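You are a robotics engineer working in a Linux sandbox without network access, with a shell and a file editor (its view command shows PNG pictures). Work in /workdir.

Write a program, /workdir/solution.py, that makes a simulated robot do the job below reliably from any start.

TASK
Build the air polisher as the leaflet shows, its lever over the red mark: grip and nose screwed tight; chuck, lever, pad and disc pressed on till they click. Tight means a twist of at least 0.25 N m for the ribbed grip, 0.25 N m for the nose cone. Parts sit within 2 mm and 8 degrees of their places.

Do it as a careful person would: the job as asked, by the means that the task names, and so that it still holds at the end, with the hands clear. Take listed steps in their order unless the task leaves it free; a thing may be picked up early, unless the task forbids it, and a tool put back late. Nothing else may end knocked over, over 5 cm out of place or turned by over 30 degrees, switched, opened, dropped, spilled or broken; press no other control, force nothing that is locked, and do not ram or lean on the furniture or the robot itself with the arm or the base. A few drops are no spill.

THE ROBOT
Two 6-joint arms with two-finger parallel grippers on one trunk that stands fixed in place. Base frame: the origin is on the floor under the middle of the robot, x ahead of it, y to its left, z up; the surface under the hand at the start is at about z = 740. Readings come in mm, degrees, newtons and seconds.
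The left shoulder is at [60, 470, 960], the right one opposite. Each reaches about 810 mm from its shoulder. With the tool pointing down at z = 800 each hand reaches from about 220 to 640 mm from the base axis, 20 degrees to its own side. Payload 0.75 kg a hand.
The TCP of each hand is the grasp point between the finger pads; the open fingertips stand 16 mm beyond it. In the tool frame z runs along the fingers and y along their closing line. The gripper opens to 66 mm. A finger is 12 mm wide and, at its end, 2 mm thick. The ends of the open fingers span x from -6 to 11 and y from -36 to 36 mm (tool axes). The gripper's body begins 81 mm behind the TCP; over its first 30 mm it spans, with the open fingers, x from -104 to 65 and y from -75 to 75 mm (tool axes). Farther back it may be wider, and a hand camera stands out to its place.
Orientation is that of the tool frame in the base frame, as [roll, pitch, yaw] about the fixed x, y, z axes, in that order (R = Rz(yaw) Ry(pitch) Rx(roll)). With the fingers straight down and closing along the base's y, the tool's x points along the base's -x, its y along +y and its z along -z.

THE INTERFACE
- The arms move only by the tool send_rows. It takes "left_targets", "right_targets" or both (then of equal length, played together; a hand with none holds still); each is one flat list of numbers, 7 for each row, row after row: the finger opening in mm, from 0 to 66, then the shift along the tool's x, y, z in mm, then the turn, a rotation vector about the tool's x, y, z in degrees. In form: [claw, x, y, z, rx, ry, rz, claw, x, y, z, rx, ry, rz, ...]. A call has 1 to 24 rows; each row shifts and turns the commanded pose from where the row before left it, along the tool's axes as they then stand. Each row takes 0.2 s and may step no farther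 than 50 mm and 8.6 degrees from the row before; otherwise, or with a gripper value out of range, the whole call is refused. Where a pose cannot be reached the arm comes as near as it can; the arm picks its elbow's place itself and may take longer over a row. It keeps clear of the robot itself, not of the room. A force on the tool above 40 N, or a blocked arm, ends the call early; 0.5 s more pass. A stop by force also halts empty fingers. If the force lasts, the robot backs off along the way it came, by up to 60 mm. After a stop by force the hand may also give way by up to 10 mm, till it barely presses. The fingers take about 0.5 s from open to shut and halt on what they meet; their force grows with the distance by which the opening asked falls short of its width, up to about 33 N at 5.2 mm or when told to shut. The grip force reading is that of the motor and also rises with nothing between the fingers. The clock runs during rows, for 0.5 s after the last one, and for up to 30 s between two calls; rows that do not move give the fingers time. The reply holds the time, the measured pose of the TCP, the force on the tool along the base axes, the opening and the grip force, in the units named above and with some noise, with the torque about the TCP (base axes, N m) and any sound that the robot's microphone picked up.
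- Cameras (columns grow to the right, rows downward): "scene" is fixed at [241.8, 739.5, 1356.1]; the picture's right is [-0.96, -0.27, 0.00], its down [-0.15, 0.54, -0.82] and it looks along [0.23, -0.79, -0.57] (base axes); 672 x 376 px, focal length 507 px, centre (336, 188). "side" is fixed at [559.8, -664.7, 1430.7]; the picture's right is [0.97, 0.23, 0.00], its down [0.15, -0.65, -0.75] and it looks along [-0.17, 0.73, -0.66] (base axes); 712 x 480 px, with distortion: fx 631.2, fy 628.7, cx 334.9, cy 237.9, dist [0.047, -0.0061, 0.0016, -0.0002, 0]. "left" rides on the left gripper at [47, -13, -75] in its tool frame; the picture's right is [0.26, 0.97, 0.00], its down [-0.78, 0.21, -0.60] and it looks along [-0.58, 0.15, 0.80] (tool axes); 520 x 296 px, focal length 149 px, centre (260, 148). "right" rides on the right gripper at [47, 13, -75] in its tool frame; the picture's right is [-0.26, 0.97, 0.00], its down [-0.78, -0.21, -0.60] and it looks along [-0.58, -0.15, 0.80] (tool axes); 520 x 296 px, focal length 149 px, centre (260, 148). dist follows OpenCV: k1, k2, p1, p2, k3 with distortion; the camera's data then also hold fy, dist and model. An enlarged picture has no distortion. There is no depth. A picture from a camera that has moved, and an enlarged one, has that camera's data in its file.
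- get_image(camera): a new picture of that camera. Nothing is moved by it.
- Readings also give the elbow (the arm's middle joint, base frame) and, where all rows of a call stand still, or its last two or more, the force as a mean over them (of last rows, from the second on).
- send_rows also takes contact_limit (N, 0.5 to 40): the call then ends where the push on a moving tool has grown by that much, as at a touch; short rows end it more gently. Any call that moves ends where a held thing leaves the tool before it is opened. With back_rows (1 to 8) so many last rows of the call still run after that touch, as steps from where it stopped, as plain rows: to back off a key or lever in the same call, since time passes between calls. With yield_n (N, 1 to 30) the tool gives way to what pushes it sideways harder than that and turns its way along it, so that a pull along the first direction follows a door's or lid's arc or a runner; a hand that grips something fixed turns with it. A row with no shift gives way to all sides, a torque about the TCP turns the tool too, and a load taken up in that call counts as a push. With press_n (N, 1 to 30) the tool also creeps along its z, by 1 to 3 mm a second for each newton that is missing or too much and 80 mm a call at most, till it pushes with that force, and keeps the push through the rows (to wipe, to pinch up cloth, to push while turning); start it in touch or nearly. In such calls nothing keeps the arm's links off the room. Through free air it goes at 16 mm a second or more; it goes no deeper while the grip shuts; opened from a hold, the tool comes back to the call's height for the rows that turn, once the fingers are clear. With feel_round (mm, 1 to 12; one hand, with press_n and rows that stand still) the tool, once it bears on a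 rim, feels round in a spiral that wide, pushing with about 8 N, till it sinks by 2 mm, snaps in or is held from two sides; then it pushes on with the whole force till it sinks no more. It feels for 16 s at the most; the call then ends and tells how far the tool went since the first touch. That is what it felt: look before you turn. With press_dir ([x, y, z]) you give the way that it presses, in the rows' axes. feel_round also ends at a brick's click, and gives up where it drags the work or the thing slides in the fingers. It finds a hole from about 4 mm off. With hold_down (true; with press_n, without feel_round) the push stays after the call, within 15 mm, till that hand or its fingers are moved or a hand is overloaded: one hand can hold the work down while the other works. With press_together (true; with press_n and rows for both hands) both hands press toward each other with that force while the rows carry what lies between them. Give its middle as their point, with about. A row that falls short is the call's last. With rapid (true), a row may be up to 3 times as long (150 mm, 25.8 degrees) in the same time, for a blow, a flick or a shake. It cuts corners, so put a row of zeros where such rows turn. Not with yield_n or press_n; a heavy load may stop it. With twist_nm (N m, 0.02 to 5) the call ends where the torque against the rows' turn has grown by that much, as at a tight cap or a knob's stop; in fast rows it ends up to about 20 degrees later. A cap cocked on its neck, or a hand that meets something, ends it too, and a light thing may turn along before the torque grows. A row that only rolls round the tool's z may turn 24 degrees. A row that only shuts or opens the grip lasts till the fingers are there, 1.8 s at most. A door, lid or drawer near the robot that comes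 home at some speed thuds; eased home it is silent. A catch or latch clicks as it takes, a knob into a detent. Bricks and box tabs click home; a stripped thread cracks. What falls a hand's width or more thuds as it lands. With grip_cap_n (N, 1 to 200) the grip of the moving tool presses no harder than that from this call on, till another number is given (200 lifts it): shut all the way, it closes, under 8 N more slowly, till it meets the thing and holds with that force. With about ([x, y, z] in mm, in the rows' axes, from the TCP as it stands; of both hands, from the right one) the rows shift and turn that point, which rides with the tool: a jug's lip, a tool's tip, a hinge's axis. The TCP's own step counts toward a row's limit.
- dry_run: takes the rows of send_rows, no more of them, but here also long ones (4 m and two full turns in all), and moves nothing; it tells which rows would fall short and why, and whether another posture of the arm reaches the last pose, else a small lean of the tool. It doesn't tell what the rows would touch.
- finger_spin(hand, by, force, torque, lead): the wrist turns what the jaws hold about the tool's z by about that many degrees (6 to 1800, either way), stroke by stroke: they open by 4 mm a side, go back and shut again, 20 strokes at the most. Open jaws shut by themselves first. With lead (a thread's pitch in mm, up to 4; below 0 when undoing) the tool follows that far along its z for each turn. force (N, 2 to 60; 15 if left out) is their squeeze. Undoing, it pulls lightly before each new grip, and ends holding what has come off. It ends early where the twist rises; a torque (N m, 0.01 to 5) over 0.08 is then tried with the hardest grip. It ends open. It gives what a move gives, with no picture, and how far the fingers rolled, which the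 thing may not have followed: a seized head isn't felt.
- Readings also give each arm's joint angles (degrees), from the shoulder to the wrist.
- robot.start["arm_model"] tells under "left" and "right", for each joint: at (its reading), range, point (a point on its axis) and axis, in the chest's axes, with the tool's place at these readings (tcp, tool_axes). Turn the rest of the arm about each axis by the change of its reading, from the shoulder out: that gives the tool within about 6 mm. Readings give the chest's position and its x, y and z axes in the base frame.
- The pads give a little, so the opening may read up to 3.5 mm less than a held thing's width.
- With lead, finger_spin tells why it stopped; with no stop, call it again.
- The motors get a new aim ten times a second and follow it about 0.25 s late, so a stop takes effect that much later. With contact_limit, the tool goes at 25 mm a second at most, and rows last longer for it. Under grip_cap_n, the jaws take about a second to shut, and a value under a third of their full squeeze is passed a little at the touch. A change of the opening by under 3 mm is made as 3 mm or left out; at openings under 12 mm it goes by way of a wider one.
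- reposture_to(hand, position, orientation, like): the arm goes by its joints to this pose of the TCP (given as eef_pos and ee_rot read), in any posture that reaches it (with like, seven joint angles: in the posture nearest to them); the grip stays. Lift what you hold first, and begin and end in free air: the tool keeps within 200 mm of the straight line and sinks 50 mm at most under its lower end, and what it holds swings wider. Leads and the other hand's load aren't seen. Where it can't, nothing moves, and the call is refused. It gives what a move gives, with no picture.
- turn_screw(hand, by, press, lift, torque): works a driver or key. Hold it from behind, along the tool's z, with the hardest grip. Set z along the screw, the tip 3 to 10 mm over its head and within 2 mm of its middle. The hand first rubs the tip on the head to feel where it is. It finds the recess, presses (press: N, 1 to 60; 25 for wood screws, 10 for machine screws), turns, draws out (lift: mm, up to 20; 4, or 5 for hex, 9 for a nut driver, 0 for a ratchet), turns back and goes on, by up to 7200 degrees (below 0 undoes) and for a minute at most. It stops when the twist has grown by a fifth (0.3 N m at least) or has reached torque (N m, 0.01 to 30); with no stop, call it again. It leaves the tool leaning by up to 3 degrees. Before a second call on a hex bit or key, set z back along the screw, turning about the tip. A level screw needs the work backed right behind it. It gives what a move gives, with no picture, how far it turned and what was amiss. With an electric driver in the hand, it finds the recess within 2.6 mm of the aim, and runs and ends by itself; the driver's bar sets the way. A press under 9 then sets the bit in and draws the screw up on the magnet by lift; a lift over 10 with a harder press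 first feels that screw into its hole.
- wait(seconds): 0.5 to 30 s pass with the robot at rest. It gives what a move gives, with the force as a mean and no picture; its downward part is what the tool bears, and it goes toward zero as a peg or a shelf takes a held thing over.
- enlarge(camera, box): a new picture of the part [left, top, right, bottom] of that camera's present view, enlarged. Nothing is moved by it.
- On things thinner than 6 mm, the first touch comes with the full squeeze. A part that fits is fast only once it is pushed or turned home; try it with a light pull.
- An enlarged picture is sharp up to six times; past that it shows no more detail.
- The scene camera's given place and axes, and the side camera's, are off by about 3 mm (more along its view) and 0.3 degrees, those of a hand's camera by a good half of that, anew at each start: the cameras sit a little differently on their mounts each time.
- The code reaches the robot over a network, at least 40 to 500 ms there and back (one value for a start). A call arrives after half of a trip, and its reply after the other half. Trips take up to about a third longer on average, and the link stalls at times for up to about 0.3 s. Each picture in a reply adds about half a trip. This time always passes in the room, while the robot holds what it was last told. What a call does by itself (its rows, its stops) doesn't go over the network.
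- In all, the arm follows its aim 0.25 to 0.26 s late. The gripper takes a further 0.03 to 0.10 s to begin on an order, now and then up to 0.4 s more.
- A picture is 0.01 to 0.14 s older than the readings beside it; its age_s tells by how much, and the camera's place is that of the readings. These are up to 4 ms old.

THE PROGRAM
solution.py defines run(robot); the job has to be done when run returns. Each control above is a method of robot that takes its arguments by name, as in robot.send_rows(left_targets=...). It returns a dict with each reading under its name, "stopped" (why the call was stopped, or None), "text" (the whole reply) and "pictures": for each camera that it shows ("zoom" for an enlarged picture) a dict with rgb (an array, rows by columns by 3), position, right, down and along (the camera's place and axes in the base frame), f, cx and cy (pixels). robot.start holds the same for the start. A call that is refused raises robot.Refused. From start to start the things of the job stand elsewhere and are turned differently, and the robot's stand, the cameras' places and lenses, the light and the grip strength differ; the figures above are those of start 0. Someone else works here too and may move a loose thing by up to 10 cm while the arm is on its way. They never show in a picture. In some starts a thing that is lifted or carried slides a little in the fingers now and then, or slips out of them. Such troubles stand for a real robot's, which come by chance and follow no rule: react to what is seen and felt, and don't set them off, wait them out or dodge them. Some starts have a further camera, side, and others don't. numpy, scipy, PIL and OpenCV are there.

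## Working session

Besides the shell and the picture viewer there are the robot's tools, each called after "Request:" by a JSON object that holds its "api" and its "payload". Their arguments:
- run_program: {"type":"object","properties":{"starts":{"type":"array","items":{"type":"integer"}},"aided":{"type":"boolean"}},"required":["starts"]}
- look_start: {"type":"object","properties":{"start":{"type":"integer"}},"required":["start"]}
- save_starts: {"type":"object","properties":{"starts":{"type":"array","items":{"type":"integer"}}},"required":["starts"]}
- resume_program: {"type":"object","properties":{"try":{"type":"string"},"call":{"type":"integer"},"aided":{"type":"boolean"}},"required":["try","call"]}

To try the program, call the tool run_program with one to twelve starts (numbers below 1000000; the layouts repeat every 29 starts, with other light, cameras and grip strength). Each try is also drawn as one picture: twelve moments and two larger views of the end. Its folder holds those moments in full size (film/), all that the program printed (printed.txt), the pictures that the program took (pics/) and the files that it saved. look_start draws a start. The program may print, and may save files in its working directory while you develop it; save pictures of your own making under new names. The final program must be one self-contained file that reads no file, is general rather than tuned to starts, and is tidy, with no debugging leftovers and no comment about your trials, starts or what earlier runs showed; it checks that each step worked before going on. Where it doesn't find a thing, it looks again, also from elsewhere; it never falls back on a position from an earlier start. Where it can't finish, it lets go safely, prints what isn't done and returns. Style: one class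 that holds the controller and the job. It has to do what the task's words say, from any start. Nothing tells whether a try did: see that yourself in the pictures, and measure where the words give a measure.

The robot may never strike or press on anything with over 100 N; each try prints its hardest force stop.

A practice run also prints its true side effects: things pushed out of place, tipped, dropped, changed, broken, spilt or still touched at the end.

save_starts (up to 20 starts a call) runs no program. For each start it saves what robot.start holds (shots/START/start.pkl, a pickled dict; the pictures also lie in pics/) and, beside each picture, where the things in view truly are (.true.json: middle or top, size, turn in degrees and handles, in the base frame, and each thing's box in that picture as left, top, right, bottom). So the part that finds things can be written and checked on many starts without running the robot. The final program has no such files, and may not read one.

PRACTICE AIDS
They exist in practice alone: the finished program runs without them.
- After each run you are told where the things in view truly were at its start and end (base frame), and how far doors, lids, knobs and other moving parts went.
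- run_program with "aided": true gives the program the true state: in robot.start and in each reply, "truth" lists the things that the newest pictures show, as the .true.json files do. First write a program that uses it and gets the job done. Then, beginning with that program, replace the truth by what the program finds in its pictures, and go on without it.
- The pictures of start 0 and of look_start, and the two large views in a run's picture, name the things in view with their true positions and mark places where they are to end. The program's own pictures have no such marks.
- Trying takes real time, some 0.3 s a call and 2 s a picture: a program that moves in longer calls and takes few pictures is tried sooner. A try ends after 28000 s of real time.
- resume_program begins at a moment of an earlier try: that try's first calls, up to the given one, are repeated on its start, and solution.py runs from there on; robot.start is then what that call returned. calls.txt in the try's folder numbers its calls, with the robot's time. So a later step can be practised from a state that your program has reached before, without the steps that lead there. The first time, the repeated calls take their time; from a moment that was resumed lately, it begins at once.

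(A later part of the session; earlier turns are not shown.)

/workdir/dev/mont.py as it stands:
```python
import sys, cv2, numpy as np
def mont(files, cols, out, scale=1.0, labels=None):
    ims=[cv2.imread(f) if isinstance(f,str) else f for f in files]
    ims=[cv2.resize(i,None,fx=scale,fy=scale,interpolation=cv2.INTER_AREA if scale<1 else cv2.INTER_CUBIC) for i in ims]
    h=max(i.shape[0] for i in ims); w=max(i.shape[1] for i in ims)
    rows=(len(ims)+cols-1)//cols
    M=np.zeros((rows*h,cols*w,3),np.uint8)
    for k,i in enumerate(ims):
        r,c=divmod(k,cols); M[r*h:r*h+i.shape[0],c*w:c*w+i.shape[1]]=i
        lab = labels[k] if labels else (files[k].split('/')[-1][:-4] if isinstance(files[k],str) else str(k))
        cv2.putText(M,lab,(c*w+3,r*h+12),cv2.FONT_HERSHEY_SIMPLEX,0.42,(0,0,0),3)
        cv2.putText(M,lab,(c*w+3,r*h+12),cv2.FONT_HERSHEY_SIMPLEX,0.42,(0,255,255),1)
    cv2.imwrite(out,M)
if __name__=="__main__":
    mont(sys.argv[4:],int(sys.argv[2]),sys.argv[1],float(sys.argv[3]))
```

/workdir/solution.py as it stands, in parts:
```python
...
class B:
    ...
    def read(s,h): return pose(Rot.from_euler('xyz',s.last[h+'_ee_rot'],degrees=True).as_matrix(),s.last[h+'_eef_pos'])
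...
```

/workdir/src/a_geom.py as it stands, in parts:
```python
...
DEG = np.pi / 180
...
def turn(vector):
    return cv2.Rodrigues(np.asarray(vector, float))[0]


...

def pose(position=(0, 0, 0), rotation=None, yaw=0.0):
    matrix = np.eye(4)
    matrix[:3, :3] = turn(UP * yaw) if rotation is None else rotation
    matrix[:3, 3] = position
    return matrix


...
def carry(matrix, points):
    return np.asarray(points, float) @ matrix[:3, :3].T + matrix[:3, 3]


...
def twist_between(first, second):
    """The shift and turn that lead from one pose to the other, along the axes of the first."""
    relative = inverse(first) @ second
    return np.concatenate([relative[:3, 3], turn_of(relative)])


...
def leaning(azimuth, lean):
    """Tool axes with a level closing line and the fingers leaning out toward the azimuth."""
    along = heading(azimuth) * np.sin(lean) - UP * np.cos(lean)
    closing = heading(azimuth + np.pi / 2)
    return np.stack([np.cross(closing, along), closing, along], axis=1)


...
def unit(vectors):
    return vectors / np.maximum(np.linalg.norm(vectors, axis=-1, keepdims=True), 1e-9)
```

```bash
cd /workdir; cat src/c_parts.py src/d_sight.py
```

```text
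# ---------------------------------------------------------------- the kit

TABLE = 740.0
BOARD_TOP = 16.0


def upper(level):
    return lambda start, end: max(start[2], end[2]) > level


def rotor_slots():
    lines = []
    for quarter in range(4):
        place = pose(yaw=quarter * np.pi / 2)
        slot = carry(place, [(14.6, -1.8, 0), (5.8, -1.8, 0), (5.8, 1.8, 0), (14.6, 1.8, 0)])[:, :2]
        lines.append(mark(list(slot), 40, closed=False))
        lines.append(piece([segment(*carry(place, [(14.9, y, 1), (14.9, y, 38.5)]), place[:3, 0]) for y in (-1.8, 1.8)]))
    return lines


def lever_bar(low, high, shift_low, shift_high, half, thick):
    return block([(shift + x, y, z) for shift, z in ((shift_low, low), (shift_high, high))
                  for x in (-thick, thick) for y in (-half, half)], lambda start, end: start[2] != end[2] or start[2] > 50)


BOLTS = [(x, y) for x in (-33, 33) for y in (-39, 39)]
SHAPES = {
    "board": shape(prism(rectangle(-105, 105, -100, 100), -BOARD_TOP, 0)),
    "fixture": shape(
        prism(rectangle(-44, 44, -50, 50), 0, 7.7, seen=upper(1)),
        lathe([(0, 8), (27, 8), (27, 27.1), (26, 28), (0, 28)], plain=(3,)),
        mark(hexagon(24.6, start=np.pi / 6), 28), mark([(-29, 0), (-42, -9), (-42, 9)], 8),
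        *[prism(hexagon(8.0, bolt, np.pi / 6), 9, 13, seen=upper(10)) for bolt in BOLTS]),
    "tail": shape(
        lathe([(0, 0), (27.9, 0), (27.9, 14.8), (23.9, 15), (23.9, 30.2), (23.1, 31.2), (11.2, 31), (11.2, 27.2), (0, 27.2)], plain=(3, 4)),
        prism(hexagon(24.0, start=np.pi / 6), -22, 0),
        prism(rectangle(-42.8, -26, -8.9, 8.9), 0, 14.9), mark(rectangle(-38.5, -33.5, -5, 5), 15), hole(2.5, 31.1, (20, 0))),
    "ring": shape(lathe([(24.5, 0), (28.2, 0), (28.2, 8), (24.5, 7.8)])),
    "pin": shape(lathe([(0, 0), (1.5, 0), (2.5, 1), (2.5, 69), (1.5, 70), (0, 70)], plain=(1, 2, 3))),
    "bearing": shape(lathe([(4.2, 0), (11, 0), (11, 11.2), (10.2, 12), (4.8, 12), (4.2, 11.3)], plain=(3, 4)),
                     hole(9.2, 12, (0, 0)), hole(6.3, 12, (0, 0))),
    "plate": shape(lathe([(11.5, 0), (23.9, 0), (23.9, 7.7), (11.5, 7.6)]), hole(2.7, 8, (20, 0))),
    "rotor": shape(lathe([(0, -11), (3, -11), (4, -10), (4, 0), (14.9, 0), (14.9, 39.6), (4, 40), (4, 89.5), (2.8, 91), (0, 91)],
                         plain=(1, 2, 3, 7)), *rotor_slots()),
    "cylinder": shape(lathe([(0, 0), (23.9, 0), (23.9, 40), (0, 40)]), hole(18.5, 40, (-1.5, 0)), hole(2.7, 40, (20, 0))),
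    "vane": shape(prism(rectangle(-4.6, 4.6, -1.5, 1.5), 0, 39)),
    "spacer": shape(lathe([(4.3, 0), (8, 0), (8, 15.7), (4.3, 15.7)])),
    "grip": shape(lathe([(25.2, 0), (28.2, 0), (28.1, 76), (25.4, 76.1)])),
    "nose": shape(lathe([(0, 0), (24.5, 0), (24.5, 9), (28.2, 9), (28.2, 21), (14, 30.2), (8.7, 30.2), (8.7, 20), (0, 20)], plain=(7,), unseen=(4,))),
    "lever": shape(lever_bar(-10, 0, 0, 0, 4.5, 2), lever_bar(0, 17, 0, 0, 6.5, 2), lever_bar(17, 69.5, 0, -8.6, 6.5, 2)),
    "chuck": shape(lathe([(0, 0), (9, 0), (9, 16), (10, 16), (10, 28), (4, 28), (4, 16), (0, 16)], plain=(7,))),
    "pad": shape(lathe([(0, -10), (3.5, -10), (3.5, 0), (8, 0), (8, 14), (23, 14), (23, 19.8), (6, 19.8), (6, 13), (0, 13)])),
    "disc": shape(lathe([(0, 0), (6, 0), (6, 9), (25.3, 9), (25.3, 16.3), (24, 18.2), (0, 18.2)])),
}

# Where the parts stand on their boards: shape, x, y, z of the shape's origin, and turn in degrees.
BOARDS = {
    "left": {
        "pin": ("pin", 77, -70, -12, 0), "rotor": ("rotor", 73, -12, 0, 0), "cylinder": ("cylinder", 75, 62, 0, 0),
        "lower bearing": ("bearing", -77, -12, 0, 0), "upper bearing": ("bearing", -23, -12, 0, 0),
        "spacer": ("spacer", 23, -12, 0, 0),
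        "lower plate": ("plate", -75, 62, 0, 0), "upper plate": ("plate", -1, 62, 0, 0),
        **{f"vane {k + 1}": ("vane", -77 + 36 * k, -70.5, -11, -90) for k in range(4)},
    },
    "right": {
        "tail": ("tail", -62.7, 65, 11, 0), "ring": ("ring", -75, -75, 0, 0), "grip": ("grip", 77, -71, 0, 0),
        "nose": ("nose", 13, 25, 0, 0), "chuck": ("chuck", -67, -6, 0, 0), "disc": ("disc", 0, -69, 0, 0),
        "pad": ("pad", 77, 13, 0, 0), "lever": ("lever", 79, 77, 0, 0),
    },
}


# ---------------------------------------------------------------- fitting shapes to pictures

BINS = 8


def frame(name, local, parent=None, form=None, cov=None):
    """A rigid thing: its pose in its parent, how well that is known, and its shape if it has one."""
    return SimpleNamespace(name=name, local=local, parent=parent, form=form, cov=cov)


def world(thing):
    return thing.local if thing.parent is None else world(thing.parent) @ thing.local


def lineage(thing):
    return [] if thing is None else [thing] + lineage(thing.parent)


def view_of(picture, camera):
    """A picture made ready for fitting: colour gradients, and edge strength by direction."""
    image = cv2.GaussianBlur(np.asarray(picture["rgb"], np.float32), (0, 0), 0.9)
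    gx, gy = (cv2.Sobel(image, cv2.CV_32F, *order, scale=0.125) for order in ((1, 0), (0, 1)))
    xx, yy, xy = ((a * b).mean(axis=2) for a, b in ((gx, gx), (gy, gy), (gx, gy)))
    floor = 0.7 + 1.5 * np.sqrt(np.median(xx + yy)) + 0.012 * cv2.blur(image.mean(axis=2), (7, 7))
    tensor = np.dstack([xx - yy, 2 * xy]) / (floor ** 2)[..., None]
    return SimpleNamespace(camera=camera, f=float(picture["f"]), rgb=picture["rgb"], gx=gx, gy=gy, floor=floor,
                           centre=np.array([picture["cx"], picture["cy"]]) - 0.5, size=np.array(image.shape[1::-1]),
                           tensor=tensor, maps={})


def edge_maps(view, blur):
    """For each direction, how near each pixel is to an edge of that direction."""
    if blur not in view.maps:
        layers = []
        for angle in np.arange(BINS) * 2 * np.pi / BINS:
            along = view.tensor @ np.float32([np.cos(angle), np.sin(angle)])
            power = np.maximum(2.5 * along - 1.5 * np.linalg.norm(view.tensor, axis=2), 0)
            layer = cv2.GaussianBlur(1 - 1 / np.sqrt(1 + 0.5 * power), (0, 0), blur)
            layers.append(layer - cv2.GaussianBlur(layer, (0, 0), 2 * blur + 3))
        view.maps[blur] = np.pad(np.array(layers) * np.hypot(1, blur / 1.5), ((0, 0), (1, 1), (1, 1)))
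    return view.maps[blur]


def project(view, points):
    local = carry(inverse(world(view.camera)), points)
    return local[..., :2] / np.maximum(local[..., 2:], 1e-3) * view.f + view.centre, local[..., 2]


def ray_of(view, pixels):
    camera = world(view.camera)
    flat = (np.asarray(pixels, float) - view.centre) / view.f
    return camera[:3, 3], flat @ camera[:3, :2].T + camera[:3, 2]


def visible_edges(view, things, covers, pitch=4.0, margin=0):
    """Samples, about pitch pixels apart, of those edges of the things that the view should show."""
    eye = world(view.camera)[:3, 3]
    samples = []
    for thing in things:
        place = world(thing)
        points, tangents, outward, labels = outline_of(thing.form, carry(inverse(place), eye))
        pixels, depth = project(view, carry(place, points))
        length = np.linalg.norm(project(view, carry(place, points + tangents * SPACING))[0] - pixels, axis=1)
        keep = (depth > 20) & (pixels > 2 - margin).all(axis=1) & (pixels < view.size - 3 + margin).all(axis=1)
        keep &= np.diff(np.floor(np.cumsum(np.minimum(length, pitch)) / pitch), prepend=0) > 0
        keep = np.flatnonzero(keep)
        lifted = carry(place, points + 0.25 * outward)
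        for cover in [thing] + [each for each in covers if each is not thing]:
            if len(keep):
                back = inverse(world(cover))
                keep = keep[~hides(cover.form, carry(back, lifted[keep]), carry(back, eye))]
        if len(keep):
            samples.append(SimpleNamespace(view=view, thing=thing, points=points[keep], tangents=tangents[keep],
                                           labels=labels[keep]))
    return samples


def linearise(sample, free):
    """Pixels, edge normals, depths, and how the pixels move with each free frame's twist."""
    view, place = sample.view, world(sample.thing)
    camera = world(view.camera)
    points = carry(place, sample.points)
    pixels, depth = project(view, points)
    flat = (pixels - view.centre) / view.f
    gain = (camera[:3, :2].T[None] - flat[:, :, None] * camera[:3, 2]) * (view.f / depth)[:, None, None]
    along = unit(np.einsum("nij,nj->ni", gain, sample.tangents @ place[:3, :3].T))
    jacobian = np.zeros((len(points), 2, 6 * len(free)))
    carried, seeing = lineage(sample.thing), lineage(view.camera)
    for index, thing in enumerate(free):
        sign = any(thing is each for each in carried) - any(thing is each for each in seeing)
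        if sign:
            axes = world(thing)
            local = gain @ axes[:3, :3]
            jacobian[:, :, 6 * index:6 * index + 3] = sign * local
            jacobian[:, :, 6 * index + 3:6 * index + 6] = sign * np.cross(carry(inverse(axes), points)[:, None], local)
    return pixels, along[:, ::-1] * (1, -1), depth, jacobian


def nearest_edges(view, pixels, normals, reach):
    """Along each normal: the offset of the likeliest edge in the picture and its strength (0 to 1)."""
    offsets = np.arange(-np.ceil(reach * 2 + 1.5), np.ceil(reach * 2 + 1.5) + 0.1, 0.5)
    tangents = normals[:, ::-1] * (1, -1)
    gx = gy = 0
    for slide in (-1.2, 1.2):
        spots = (pixels + slide * tangents)[:, None] + offsets[:, None] * normals[:, None]
        u, v = np.float32(spots[..., 0]), np.float32(spots[..., 1])
        gx = gx + 0.5 * cv2.remap(view.gx, u, v, cv2.INTER_CUBIC)
        gy = gy + 0.5 * cv2.remap(view.gy, u, v, cv2.INTER_CUBIC)
    across = ((gx * normals[:, :1, None] + gy * normals[:, 1:, None]) ** 2).mean(axis=2)
    along = ((gx * tangents[:, :1, None] + gy * tangents[:, 1:, None]) ** 2).mean(axis=2)
    floor = cv2.remap(view.floor, u, v, cv2.INTER_LINEAR, borderMode=cv2.BORDER_REPLICATE)
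    strength = 1 - 1 / np.sqrt(1 + 0.5 * np.maximum(across - 4 * along, 0) / floor ** 2)
    size = np.sqrt(across)
    before, middle, after = size[:, :-2], size[:, 1:-1], size[:, 2:]
    peak = (middle > before) & (middle >= after)
    exact = offsets[1:-1] + 0.25 * (before - after) / np.minimum(before - 2 * middle + after, -1e-9)
    strength = np.where(peak, strength[:, 1:-1], 0)
    best = np.argmax(strength * size[:, 1:-1] ** 0.25 * np.exp(-0.5 * (exact / reach) ** 2), axis=1)
    rows = np.arange(len(best))
    return np.where(strength[rows, best] > 0, exact[rows, best], 0), strength[rows, best]


def joint_prior(free):
    prior = np.zeros((6 * len(free), 6 * len(free)))
    for index, thing in enumerate(free):
        prior[6 * index:6 * index + 6, 6 * index:6 * index + 6] = thing.cov
    return prior


def nudge(free, twists):
    for thing, twist in zip(free, np.reshape(twists, (-1, 6))):
        thing.local = thing.local @ step_of(twist)


def edge_noise(view, depth):
    """Pixels by which one sample may be off; neighbours err together, which the factor allows for."""
    return 2.5 * np.hypot(0.35, 0.1 * view.f / depth)


def refine(samples, free, priors, reaches):
    """Gauss-Newton on the free frames, from their priors and the edges; gives the joint covariance."""
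    stiffness = np.linalg.inv(joint_prior(free))
    for reach in reaches:
        offset = np.concatenate([twist_between(prior, thing.local) for prior, thing in zip(priors, free)])
        rows = [(np.zeros((0, len(offset))), np.zeros(0), np.zeros(0), np.zeros(0))]
        for sample in samples:
            pixels, normals, depth, jacobian = linearise(sample, free)
            width = np.maximum(reach, 0.2 * sample.view.f / np.median(depth))
            gap, strength = nearest_edges(sample.view, pixels, normals, width)
            rows.append((np.einsum("ni,nij->nj", normals, jacobian), gap,
                         strength / edge_noise(sample.view, depth) ** 2, np.full(len(gap), width)))
        slope, gap, trust, width = (np.concatenate(column) for column in zip(*rows))
        change = np.zeros(len(offset))
        for _ in range(3):
            weight = trust / (1 + ((gap - slope @ change) / (0.9 * width)) ** 2) ** 2
            normal = stiffness + slope.T @ (slope * weight[:, None])
            change = np.linalg.solve(normal, slope.T @ (weight * gap) - stiffness @ offset)
        nudge(free, change)
    return np.linalg.inv(normal)


def agreement(samples):
    """Per sample: how well an edge in the picture bears it out (0 to 1)."""
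    scores = [np.zeros(0)]
    for sample in samples:
        pixels, normals, depth, _ = linearise(sample, [])
        width = max(1.0, 0.3 * sample.view.f / np.median(depth))
        gap, strength = nearest_edges(sample.view, pixels, normals, width)
        scores.append(strength * np.exp(-0.5 * (gap / width) ** 2))
    return np.concatenate(scores)


def search(samples, free, tries=3):
    """Moves the free frames to where the samples of one view fit best, within their uncertainty."""
    view = samples[0].view
    pixels, normals, _, jacobian = (np.concatenate(column) for column in zip(*(linearise(s, free) for s in samples)))
    every = slice(None, None, len(pixels) // 350 + 1)
    pixels, normals, jacobian = pixels[every], normals[every], jacobian[every]
    bins = np.rint(np.arctan2(normals[:, 1], normals[:, 0]) / np.pi * BINS).astype(int) % BINS
    root = np.linalg.cholesky(joint_prior(free))
    moves = (jacobian @ root).reshape(2 * len(pixels), -1)
    _, sizes, modes = np.linalg.svd(moves / np.sqrt(len(pixels)), full_matrices=False)
    modes, sizes = modes[sizes > 0.4], sizes[sizes > 0.4]
    if not len(sizes):
        return
    moves = np.float32(moves @ modes.T)
    chance = np.random.default_rng(0)

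    def merit(guesses, blur):
        spots = (np.float32(guesses) @ moves.T).reshape(len(guesses), -1, 2) + np.float32(pixels + 1.5)
        u, v = (np.clip(spots[..., k], 0, view.size[k] + 1).astype(np.int32) for k in (0, 1))
        return edge_maps(view, blur)[bins, v, u].mean(axis=1) - 0.002 * (guesses ** 2).sum(axis=1)

    blur = float(np.clip(np.rint(max(sizes[0] / 8, sizes[min(2, len(sizes) - 1)] / 3)), 2, 5))
    guesses = chance.standard_normal((5000, len(sizes))) * np.where(sizes > 0.5 * sizes[0], 1.6, 1.0)
    guesses[0] = 0
    guesses = guesses[np.argsort(-merit(guesses, blur))]
    priors, results = [thing.local for thing in free], []
    for _ in range(tries):
        best = guesses[0]
        guesses = guesses[np.linalg.norm((guesses - best) * sizes, axis=1) > 2.5 * blur]
        for level in (blur, blur, 2.0, 2.0, 1.0, 1.0):
            crowd = best + chance.standard_normal((300, len(sizes))) * np.minimum(0.8 * level / sizes, 0.8)
            crowd[0] = best
            best = crowd[np.argsort(-merit(crowd, level))[:8]].mean(axis=0)
        nudge(free, root @ modes.T @ best)
        refine(samples, free, priors, (3, 2, 1.5, 1))
        offset = np.concatenate([twist_between(prior, thing.local) for prior, thing in zip(priors, free)])
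        doubt = 0.002 * (np.linalg.solve(root, offset) ** 2).sum()
        results.append((agreement(samples).mean() - doubt, [thing.local for thing in free]))
        for thing, prior in zip(free, priors):
            thing.local = prior
        if not len(guesses):
            break
    for thing, local in zip(free, max(results, key=lambda result: result[0])[1]):
        thing.local = local
```

```bash
cd /workdir; cat dev/lib.py dev/base0.py dev/e2.py dev/armfit.py
```

```text
import sys,glob,pickle,time,os
sys.path.insert(0,'/workdir/dev')
exec(''.join(open(f).read() for f in sorted(glob.glob('/workdir/src/[a-d]_*.py'))))
from mont import mont
np.set_printoptions(precision=2,suppress=True,linewidth=200)
def campose(p):
    R=np.stack([p['right'],p['down'],p['along']],1); u,_,v=np.linalg.svd(R); return pose(p['position'],u@v)
def draw(view,things,covers,scale=2,pitch=4):
    im=cv2.resize(np.ascontiguousarray(view.rgb[...,::-1]),None,fx=scale,fy=scale,interpolation=cv2.INTER_CUBIC)
    for s in visible_edges(view,things,covers,pitch):
        px=linearise(s,[])[0]; a=agreement([s])
        for p,g in zip(px,a):
            cv2.circle(im,tuple(int(x) for x in np.rint((p+.5)*scale-.5)),1 if scale>1.5 else 0,(0,255,0) if g>0.3 else (255,0,255),-1)
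    return im
import numpy as np, time, pickle, os, cv2
from scipy.spatial.transform import Rotation as Rot
def rv(v): return Rot.from_rotvec(v).as_matrix()
def logr(R): return Rot.from_matrix(R).as_rotvec()
def pose(R,p):
    T=np.eye(4); T[:3,:3]=R; T[:3,3]=p; return T
def lean(az,th):
    a,t=np.radians([az,th]); z=np.array([np.sin(t)*np.cos(a),np.sin(t)*np.sin(a),-np.cos(t)]); y=np.array([-np.sin(a),np.cos(a),0])
    return np.stack([np.cross(y,z),y,z],1)
SH={'left':np.array([60,470,960.]),'right':np.array([60,-470,960.])}
def radial(h,p): return np.degrees(np.arctan2(p[1]-SH[h][1],p[0]-SH[h][0]))
class B:
    def __init__(s,robot):
        s.r=robot; s.last=robot.start; s.cmd={h:s.read(h) for h in SH}; s.claw={h:66 for h in SH}; s.log=[]
    def read(s,h): return pose(Rot.from_euler('xyz',s.last[h+'_ee_rot'],degrees=True).as_matrix(),s.last[h+'_eef_pos'])
    def rows(s,h,Ts,claw=None,**k):
        if claw is not None: s.claw[h]=claw
        out=[];C=s.cmd[h]
        for T in Ts:
            D=np.linalg.inv(C)@T; out+=[s.claw[h],*D[:3,3].tolist(),*np.degrees(logr(D[:3,:3])).tolist()]; C=T
        s.last=s.r.send_rows(**{h+'_targets':out},**k); s.cmd[h]=C
        s.log.append(('move',h,C,{k:v for k,v in s.last.items() if k!='pictures'}))
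        if s.last['stopped']: print('STOP',s.last['stopped'])
    def move(s,h,T,claw=None,step=25,hold=2):
        C=s.cmd[h]; w=logr(C[:3,:3].T@T[:3,:3]); d=T[:3,3]-C[:3,3]
        n=max(1,int(np.ceil(max(np.linalg.norm(d)/step,np.degrees(np.linalg.norm(w))/7))))
        Ts=[pose(C[:3,:3]@rv(w*i/n),C[:3,3]+d*i/n) for i in range(1,n+1)]+[T]*hold
        for i in range(0,len(Ts),24): s.rows(h,Ts[i:i+24],claw)
    def pic(s,cam,tag=''):
        p=s.r.get_image(camera=cam)['pictures'][cam]; s.log.append(('pic',cam,p,tag)); return p
    def zoom(s,cam,full,P,z,tag=''):
        d=np.array(P)-full['position']; w=d@full['along']; u=d@full['right']/w*full['f']+full['cx']; v=d@full['down']/w*full['f']+full['cy']
        H,W=full['rgb'].shape[:2]; a,b=W/z/2,H/z/2; u=np.clip(u,a,W-a); v=np.clip(v,b,H-b)
        p=s.r.enlarge(camera=cam,box=[float(x) for x in (u-a,v-b,u+a,v+b)])['pictures']['zoom']; s.log.append(('zoom',cam,p,tag)); return p
    def save(s): pickle.dump((s.r.start,s.log),open('log.pkl','wb'))
def run(robot):
    b=B(robot)
    P=dict(tail=(348,-118,780),nose=(422,-163,772),chuck=(340,-190,770),disc=(402,-254,762),pad=(485,-176,765),lever=(492,-116,790),grip=(480,-263,794),ring=(328,-257,760))
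    b.move('left',pose(lean(-30,10),[300,330,1000]))
    b.move('right',pose(lean(30,10),[300,-330,1000]))
    for az,q in ((30,(262,-205,790)),(70,(330,-345,790)),(60,(380,-350,790)),(0,(262,-150,790))):
        c=b.cmd['right'].copy(); c[2,3]=900; b.move('right',c,hold=0)
        b.move('right',pose(lean(az,35),(q[0],q[1],900)),hold=0)
        b.move('right',pose(lean(az,35),q),hold=6)
        f=b.pic('right')
        for n,p in P.items(): b.zoom('right',f,p,5,n)
    c=b.cmd['right'].copy(); c[2,3]=900; b.move('right',c,hold=0)
    # each hand looks at its own and at the other's fingers
    b.move('right',pose(lean(47,30),(340,-150,960)),hold=0)
    for az,q in ((-47,(430,0,950)),(-5,(420,10,950))):
        b.move('left',pose(lean(az,30),q),hold=6)
        for w in (66,40,20,0):
            b.move('left',b.cmd['left'],claw=w,hold=5)
            for cam in ('left','right'):
                f=b.pic(cam,'fingers%d'%w); b.zoom(cam,f,np.array(q)+(0,0,10 if cam=='right' else 0),3,'fingers%d'%w)
            for cam in ('scene','side'):
                f=b.pic(cam,'fingers%d'%w); b.zoom(cam,f,np.array(q)+(-20,20,50),3,'fingers%d'%w)
    b.save()
from lib import *
from scipy.optimize import least_squares
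st,_=pickle.load(open('../runs/005_start0/log.pkl','rb')); D=pickle.load(open('armdata.pkl','rb'))
def rd(r,h): return pose(r[h+'_eef_pos'],Rotation.from_euler('xyz',r[h+'_ee_rot'],degrees=True).as_matrix())
J=[0,1,3,4,5,6]
for h in ('left','right'):
    m=st['arm_model'][h]; q0=np.array(m['at'])[J]*DEG; P=np.array(m['point'])[J]+(0,0,960); A=unit(np.array(m['axis'])[J])
    T0=pose(np.array(m['tcp'])+(0,0,960),np.array(m['tool_axes']).T)
    def fk(q):
        T=np.eye(4); ax=[];pt=[]
        for a,p,d in zip(A,P,q-q0):
            ax.append(T[:3,:3]@a); pt.append(carry(T,p)); R=turn(a*d); T=T@pose(p-R@p,R)
        return T@T0,np.array(ax),np.array(pt)
    d=[x for x in D if x[0]==h]
    M=np.mean([twist_between(rd(x[1],h),x[2]) for x in d],0); print(h,'mount',M[:3],np.std([twist_between(rd(x[1],h),x[2]) for x in d],0)); M=step_of(M)
    Q=[];E=[]
    for x in d:
        q=np.array(x[1][h+'_joint angles'])[J]*DEG; T=x[2]@inverse(M)
        e=twist_between(fk(q)[0],T)
        q=least_squares(lambda q:twist_between(fk(q)[0],T)*[1,1,1,200,200,200],q).x; Q.append(q); E.append(e)
    print('fk err',np.mean(E,0),np.std(E,0))
    def tau(q):
        T,ax,pt=fk(q); ms=[(1,(pt[1]+pt[2])/2,.8),(2,(pt[2]+pt[4])/2,.7),(5,carry(T,(-15,0,-110)),.9)]
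        return np.array([sum(m*9.81e-3*np.cross(c-pt[j],-UP)@ax[j] for k,c,m in ms if k>=j) for j in range(6)])
    TA=[tau(q) for q in Q]
    for use in ('o','om','omc','omcb'):
        def res(x,raw=False):
            r=[]
            for q,t,xx in zip(Q,TA,d):
                T=fk(q+x[:6]*DEG+(x[9:15]*t*DEG if 'c' in use else 0))[0]@M
                if 'm' in use: T=T@pose(x[6:9])
                if 'b' in use: T=shifted(T,x[15:18])
                r.append(twist_between(T@inverse(M),xx[3]@inverse(M))*[1,1,1,57.3,57.3,57.3])
            r=np.array(r)
            return r if raw else np.concatenate([(r*[1,1,1,2,2,2]).ravel(),x/np.r_[[3]*6,[1.5]*3,[1]*6,[2]*3]])
        s=least_squares(res,np.zeros(18),loss='soft_l1'); r=res(s.x,True); print(use,s.x,'\n   rms',np.sqrt((r**2).mean(0)))
    for q,t,xx in list(zip(Q,TA,d))[::2]:
        qq=least_squares(lambda q:twist_between(fk(q)[0]@M@pose(s.x[6:9]),xx[3])*[1,1,1,200,200,200],q).x
        print((q/DEG).round(),((qq-q)/DEG),t)
```

View /workdir/dev/leaf.png

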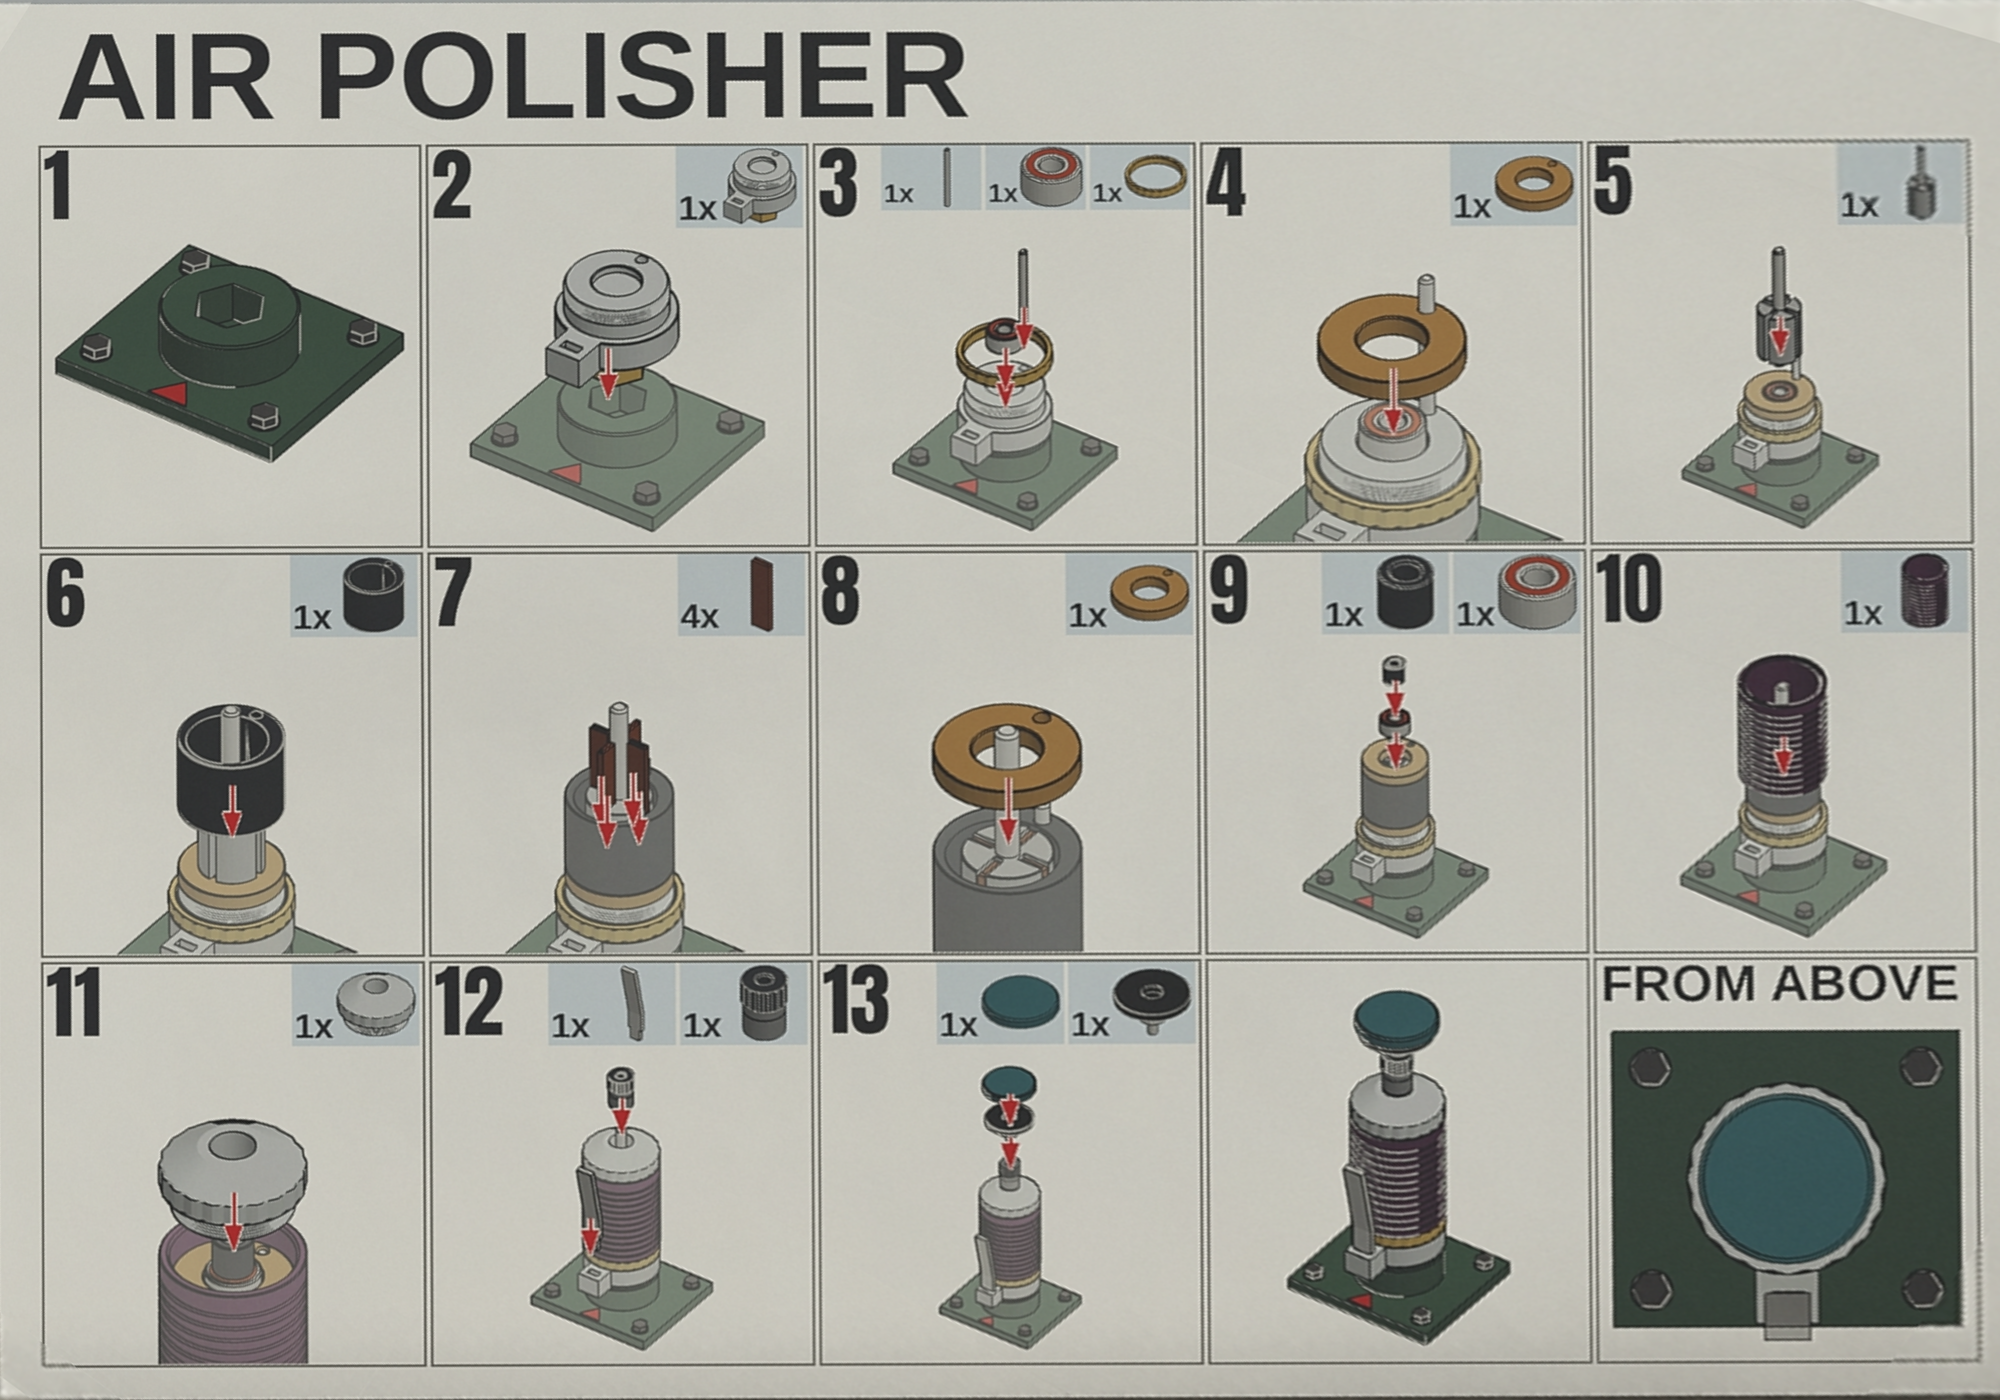

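View /workdir/start0/pics/000_scene.png

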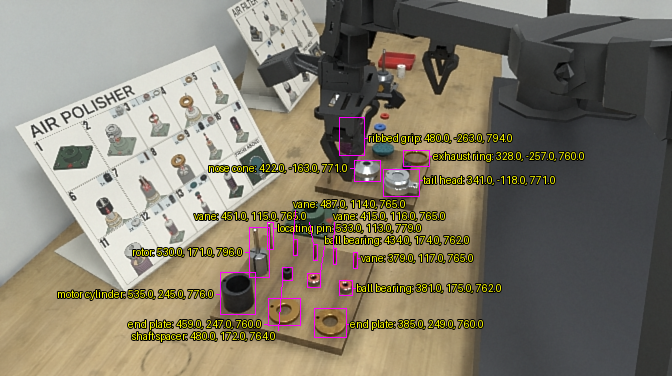

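```bash
cd /workdir; python -c "
import pickle,numpy as np
for k in range(0,20,3):
    s=pickle.load(open(f'shots/{k}/start.pkl','rb')); print(k,s['chest position'],np.round(s['chest axes'],3).tolist(), s['left_eef_pos'],s['right_eef_pos'],s['left_ee_rot'], list(s['pictures']))
s=pickle.load(open('shots/0/start.pkl','rb')); print(s['arm_model']['left'])
"
cat > src/e_chain.py <<'EOF'
# ---------------------------------------------------------------- arm kinematics

JOINTS = [0, 1, 3, 4, 5, 6]


def chain_of(start, hand):
    """The arm's joint axes in the base frame, at the angles that its model gives."""
    model, chest = start["arm_model"][hand], pose(start["chest position"], square(np.transpose(start["chest axes"])))
    return SimpleNamespace(
        angles=np.array(model["at"])[JOINTS] * DEG, limits=np.array(model["range"])[JOINTS] * DEG,
        points=carry(chest, np.array(model["point"])[JOINTS]), axes=unit(np.array(model["axis"])[JOINTS] @ chest[:3, :3].T),
        tool=chest @ pose(model["tcp"], square(np.transpose(model["tool_axes"]))))


def forward(chain, angles):
    """The tool's pose, and the twist along its own axes for a turn of each joint."""
    place, axes, points = np.eye(4), [], []
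    for axis, point, change in zip(chain.axes, chain.points, angles - chain.angles):
        axes.append(place[:3, :3] @ axis)
        points.append(carry(place, point))
        rotation = turn(axis * change)
        place = place @ pose(point - rotation @ point, rotation)
    place = place @ chain.tool
    shifts = np.cross(axes, place[:3, 3] - np.array(points))
    return place, np.vstack([(shifts @ place[:3, :3]).T, (np.array(axes) @ place[:3, :3]).T])


def backward(chain, target, angles):
    """Joint angles for a pose, from nearby ones, and by how many mm they miss it."""
    scale = np.array([1, 1, 1, 200, 200, 200])
    for _ in range(40):
        place, jacobian = forward(chain, angles)
        gap, slope = twist_between(place, target) * scale, jacobian * scale[:, None]
        if np.linalg.norm(gap) < 0.005:
            break
        change = np.linalg.solve(slope.T @ slope + 4 * np.eye(6), slope.T @ gap)
        angles = angles + change * min(1, 0.4 / np.abs(change).max())
    return angles, np.linalg.norm(gap)


EOF
python - <<'EOF'
s=open('/workdir/src/a_geom.py').read()
s=s.replace('''def pose(position''','''def square(axes):
    """The rotation nearest to rounded axes."""
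    left, _, right = np.linalg.svd(np.asarray(axes, float))
    return left @ right


def pose(position''')
open('/workdir/src/a_geom.py','w').write(s)
EOF
sed -i 's/\[a-d\]_/[a-e]_/' dev/lib.py
cat > dev/e3.py <<'EOF'
import pickle
def rd(r,h): return pose(r[h+'_eef_pos'],Rotation.from_euler('xyz',r[h+'_ee_rot'],degrees=True).as_matrix())
def run(robot):
    H=('left','right'); ch={h:chain_of(robot.start,h) for h in H}
    cmd={h:rd(robot.start,h) for h in H}; q={h:backward(ch[h],cmd[h],ch[h].angles)[0] for h in H}
    log=[]
    def send(Q,tag,**k):
        a={}
        for h in Q:
            out=[]
            for qq in Q[h]:
                T=forward(ch[h],qq)[0]; t=twist_between(cmd[h],T); out+=[66,*t[:3].tolist(),*(t[3:]/DEG).tolist()]; cmd[h]=T; q[h]=qq
            a[h+'_targets']=out
        r=robot.send_rows(**a,**k); note(r,tag); return r
    def note(r,tag):
        log.append((tag,{h:q[h].copy() for h in H},{k:v for k,v in r.items() if k!='pictures'}))
    goal={'left':pose((470,90,900),leaning(-43*DEG,30*DEG)),'right':pose((470,-130,850),leaning(40*DEG,30*DEG))}
    g={h:backward(ch[h],goal[h],q[h])[0] for h in H}
    send({h:[q[h]+(g[h]-q[h])*k/20 for k in range(1,21)] for h in H},'go')
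    for k in range(3): note(robot.wait(seconds=1),'wait')
    print(robot.dry_run(left_targets=[66,0,0,1,0,0,0]))
    amp=np.array([0.6,0.6,0.8,2,2,2])*DEG
    s=list(np.arange(0,1.01,.125))+list(np.arange(.875,-1.01,-.125))+list(np.arange(-.875,1.01,.125))
    for v in s: send({h:[g[h]+amp*v] for h in H},'stair')
    for k in range(6): note(robot.wait(seconds=1),'wait')
    for v in (-1,1,-1,1):
        send({h:[g[h]+amp*v] for h in H},'jump')
        for k in range(2): note(robot.wait(seconds=.5),'wait')
    for v0 in (1,-1,1):
        send({h:[g[h]+amp*v0*2]*2 for h in H},'jump')
        send({h:[g[h]+amp*v*v0 for v in (-1,-1,.8,.8,-.6,-.6,.5,.5,-.4,-.4,.3,.3,0)] for h in H},'dither')
        note(robot.wait(seconds=2),'wait')
    pickle.dump((robot.start['arm_model'],log),open('log.pkl','wb'))
EOF
cat src/[a-e]_*.py dev/e3.py > solution.py
```

```text
0 [0.1, -0.2, 960.0] [[1.0, 0.0, 0.0], [0.0, 1.0, 0.0], [0.0, 0.0, 1.0]] [375.9, 183.5, 1009.5] [283.0, -62.6, 1036.3] [179.5, -0.5, 179.9] ['scene', 'right', 'left', 'side']
3 [0.0, 0.0, 960.0] [[1.0, 0.0, 0.0], [0.0, 1.0, 0.0], [0.0, 0.0, 1.0]] [359.1, 213.7, 1050.4] [280.5, -74.7, 1082.8] [179.6, -0.5, 179.9] ['scene', 'right', 'left', 'side']
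6 [0.0, 0.1, 959.9] [[1.0, 0.0, 0.0], [-0.0, 1.0, 0.0], [0.0, 0.0, 1.0]] [389.4, 239.5, 1008.0] [336.3, -111.9, 1038.2] [179.7, -0.5, -180.0] ['scene', 'right', 'left', 'side']
9 [-0.0, -0.1, 960.1] [[1.0, 0.0, 0.0], [0.0, 1.0, 0.0], [0.0, 0.0, 1.0]] [363.2, 207.6, 991.1] [283.2, -63.4, 1082.0] [179.5, -0.4, 179.9] ['scene', 'right', 'left', 'side']
12 [0.1, 0.1, 960.1] [[1.0, 0.0, 0.0], [-0.0, 1.0, 0.0], [0.0, 0.0, 1.0]] [382.0, 266.3, 1058.7] [334.6, -115.6, 1016.6] [179.6, -0.6, -180.0] ['scene', 'right', 'left', 'side']
15 [-0.1, 0.1, 960.2] [[1.0, 0.0, 0.0], [0.0, 1.0, 0.0], [0.0, 0.0, 1.0]] [357.7, 216.0, 1006.5] [264.2, -120.1, 1069.2] [179.6, -0.6, 179.9] ['scene', 'right', 'left', 'side']
18 [0.0, -0.2, 960.0] [[1.0, 0.0, 0.0], [0.0, 1.0, 0.0], [0.0, 0.0, 1.0]] [376.8, 181.8, 1015.5] [381.8, -169.9, 991.0] [179.6, -0.5, 179.9] ['scene', 'right', 'left', 'side']
{'at': [42.21, 13.95, 0.0, 81.33, -0.01, 85.42, 42.1], 'range': [[-175.0, 175.0], [-104.0, 70.0], [0.0, 0.0], [2.0, 178.0], [-175.0, 175.0], [-105.0, 126.0], [-175.0, 175.0]], 'point': [[60.0, 470.0, -48.0], [60.0, 470.0, 0.0], [60.0, 470.0, 0.0], [156.4, 382.6, 276.8], [303.9, 248.8, 258.4], [377.6, 181.9, 249.2], [376.7, 182.8, 144.5]], 'axis': [[0.0, 0.0, -1.0], [0.6718, 0.7407, 0.0], [0.0, 0.0, 0.0], [0.6718, 0.7407, 0.0], [-0.7376, 0.669, 0.0919], [0.6719, 0.7407, 0.0002], [0.0088, -0.0083, 0.9999]], 'slides': [False, False, False, False, False, False, False], 'tcp': [375.9, 183.6, 49.5], 'tool_axes': [[-1.0, 0.0011, 0.008], [0.0012, 1.0, 0.0083], [-0.008, 0.0083, -0.9999]]}
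```

Request:
{"api": "run_program", "payload": {"starts": [0,1]}}

```text
start 0: the program crashed; ended at 52 s after 53 calls; force stops 0; side effects: none; picture: runs/007_start0/film.png
truly, at the start (base frame, mm): tail head middle [341.0, -118.0, 771.0], turned -94.0 degrees; exhaust ring middle [328.0, -257.0, 760.0], turned -94.0 degrees; locating pin middle [533.0, 113.0, 779.0], turned -92.0 degrees; ball bearing middle [381.0, 175.0, 762.0], turned -92.0 degrees; end plate middle [385.0, 249.0, 760.0], turned -92.0 degrees; ball bearing middle [434.0, 174.0, 762.0], turned -92.0 degrees; end plate middle [459.0, 247.0, 760.0], turned -92.0 degrees; motor cylinder middle [535.0, 245.0, 776.0], turned -92.0 degrees; rotor middle [530.0, 171.0, 796.0], turned -92.0 degrees; vane middle [379.0, 117.0, 765.0], turned -92.0 degrees; vane middle [415.0, 116.0, 765.0], turned -92.0 degrees; vane middle [451.0, 115.0, 765.0], turned -92.0 degrees; vane middle [487.0, 114.0, 765.0], turned -92.0 degrees; shaft spacer middle [480.0, 172.0, 764.0], turned -92.0 degrees; ribbed grip middle [480.0, -263.0, 794.0], turned -94.0 degrees; nose cone middle [422.0, -163.0, 771.0], turned -94.0 degrees
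truly, at the end (base frame, mm): tail head middle [341.0, -118.0, 771.0], turned -94.0 degrees; exhaust ring middle [328.0, -257.0, 760.0], turned -94.0 degrees; locating pin middle [533.0, 113.0, 779.0], turned -92.0 degrees; ball bearing middle [381.0, 175.0, 762.0], turned -92.0 degrees; end plate middle [385.0, 249.0, 760.0], turned -92.0 degrees; ball bearing middle [434.0, 174.0, 762.0], turned -92.0 degrees; end plate middle [459.0, 247.0, 760.0], turned -92.0 degrees; motor cylinder middle [535.0, 245.0, 776.0], turned -92.0 degrees; rotor middle [530.0, 171.0, 796.0], turned -92.0 degrees; vane middle [379.0, 117.0, 765.0], turned -92.0 degrees; vane middle [415.0, 116.0, 765.0], turned -92.0 degrees; vane middle [451.0, 115.0, 765.0], turned -92.0 degrees; vane middle [487.0, 114.0, 765.0], turned -92.0 degrees; shaft spacer middle [480.0, 172.0, 764.0], turned -92.0 degrees; ribbed grip middle [480.0, -263.0, 794.0], turned -94.0 degrees; nose cone middle [422.0, -163.0, 771.0], turned -94.0 degrees
{'stopped': None, 'text': 'every row is in reach', 'every row is in reach': '', 'pictures': {}}
Traceback (most recent call last):
  File "solution.py", line 583, in run
    send({h:[g[h]+amp*v] for h in H},'jump')
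    ~~~~^^^^^^^^^^^^^^^^^^^^^^^^^^^^^^^^^^^^
  File "solution.py", line 570, in send
    r=robot.send_rows(**a,**k); note(r,tag); return r
Refused: row 1 steps farther than a row can; nothing moved

start 1: the program crashed; ended at 53 s after 53 calls; force stops 0; side effects: none; picture: runs/007_start1/film.png
truly, at the start (base frame, mm): tail head middle [423.0, -149.0, 771.0], turned -81.0 degrees; exhaust ring middle [440.0, -288.0, 760.0], turned -81.0 degrees; locating pin middle [528.0, 123.0, 779.0], turned -81.0 degrees; ball bearing middle [367.0, 156.0, 762.0], turned -81.0 degrees; end plate middle [358.0, 230.0, 760.0], turned -81.0 degrees; ball bearing middle [421.0, 165.0, 762.0], turned -81.0 degrees; end plate middle [431.0, 241.0, 760.0], turned -81.0 degrees; motor cylinder middle [506.0, 253.0, 776.0], turned -81.0 degrees; rotor middle [516.0, 179.0, 796.0], turned -81.0 degrees; vane middle [376.0, 99.0, 765.0], turned -81.0 degrees; vane middle [412.0, 105.0, 765.0], turned -81.0 degrees; vane middle [447.0, 110.0, 765.0], turned -81.0 degrees; vane middle [483.0, 116.0, 765.0], turned -81.0 degrees; shaft spacer middle [466.0, 172.0, 764.0], turned -81.0 degrees; ribbed grip middle [589.0, -260.0, 794.0], turned -81.0 degrees; nose cone middle [511.0, -175.0, 771.0], turned -81.0 degrees
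truly, at the end (base frame, mm): tail head middle [423.0, -149.0, 771.0], turned -81.0 degrees; exhaust ring middle [440.0, -288.0, 760.0], turned -81.0 degrees; locating pin middle [528.0, 123.0, 779.0], turned -81.0 degrees; ball bearing middle [367.0, 156.0, 762.0], turned -81.0 degrees; end plate middle [358.0, 230.0, 760.0], turned -81.0 degrees; ball bearing middle [421.0, 165.0, 762.0], turned -81.0 degrees; end plate middle [431.0, 241.0, 760.0], turned -81.0 degrees; motor cylinder middle [506.0, 253.0, 776.0], turned -81.0 degrees; rotor middle [516.0, 179.0, 796.0], turned -81.0 degrees; vane middle [376.0, 99.0, 765.0], turned -81.0 degrees; vane middle [412.0, 105.0, 765.0], turned -81.0 degrees; vane middle [447.0, 110.0, 765.0], turned -81.0 degrees; vane middle [483.0, 116.0, 765.0], turned -81.0 degrees; shaft spacer middle [466.0, 172.0, 764.0], turned -81.0 degrees; ribbed grip middle [589.0, -260.0, 794.0], turned -81.0 degrees; nose cone middle [511.0, -175.0, 771.0], turned -81.0 degrees
{'stopped': None, 'text': 'every row is in reach', 'every row is in reach': '', 'pictures': {}}
Traceback (most recent call last):
  File "solution.py", line 583, in run
    send({h:[g[h]+amp*v] for h in H},'jump')
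    ~~~~^^^^^^^^^^^^^^^^^^^^^^^^^^^^^^^^^^^^
  File "solution.py", line 570, in send
    r=robot.send_rows(**a,**k); note(r,tag); return r
Refused: row 1 steps farther than a row can; nothing moved
```

```bash
cd /workdir; python - <<'EOF'
s=open('dev/e3.py').read()
s=s.replace("for v in (-1,1,-1,1):\n        send({h:[g[h]+amp*v] for h in H},'jump')","for v in (-1,1,-1,1):\n        send({h:[g[h],g[h]+amp*v] for h in H},'jump')")
s=s.replace("send({h:[g[h]+amp*v0*2]*2 for h in H},'jump')","send({h:[g[h]+amp*v0,g[h]+amp*v0*2] for h in H},'jump')")
s=s.replace("(-1,-1,.8,.8,-.6,-.6,.5,.5,-.4,-.4,.3,.3,0)","(1,0,-.6,-.6,.5,.5,-.4,-.4,.3,.3,-.2,-.2,.1,.1,0)")
s=s.replace("    print(robot.dry_run(left_targets=[66,0,0,1,0,0,0]))\n","")
open('dev/e3.py','w').write(s)
EOF
cat src/[a-e]_*.py dev/e3.py > solution.py
```

```text
(no output)
```

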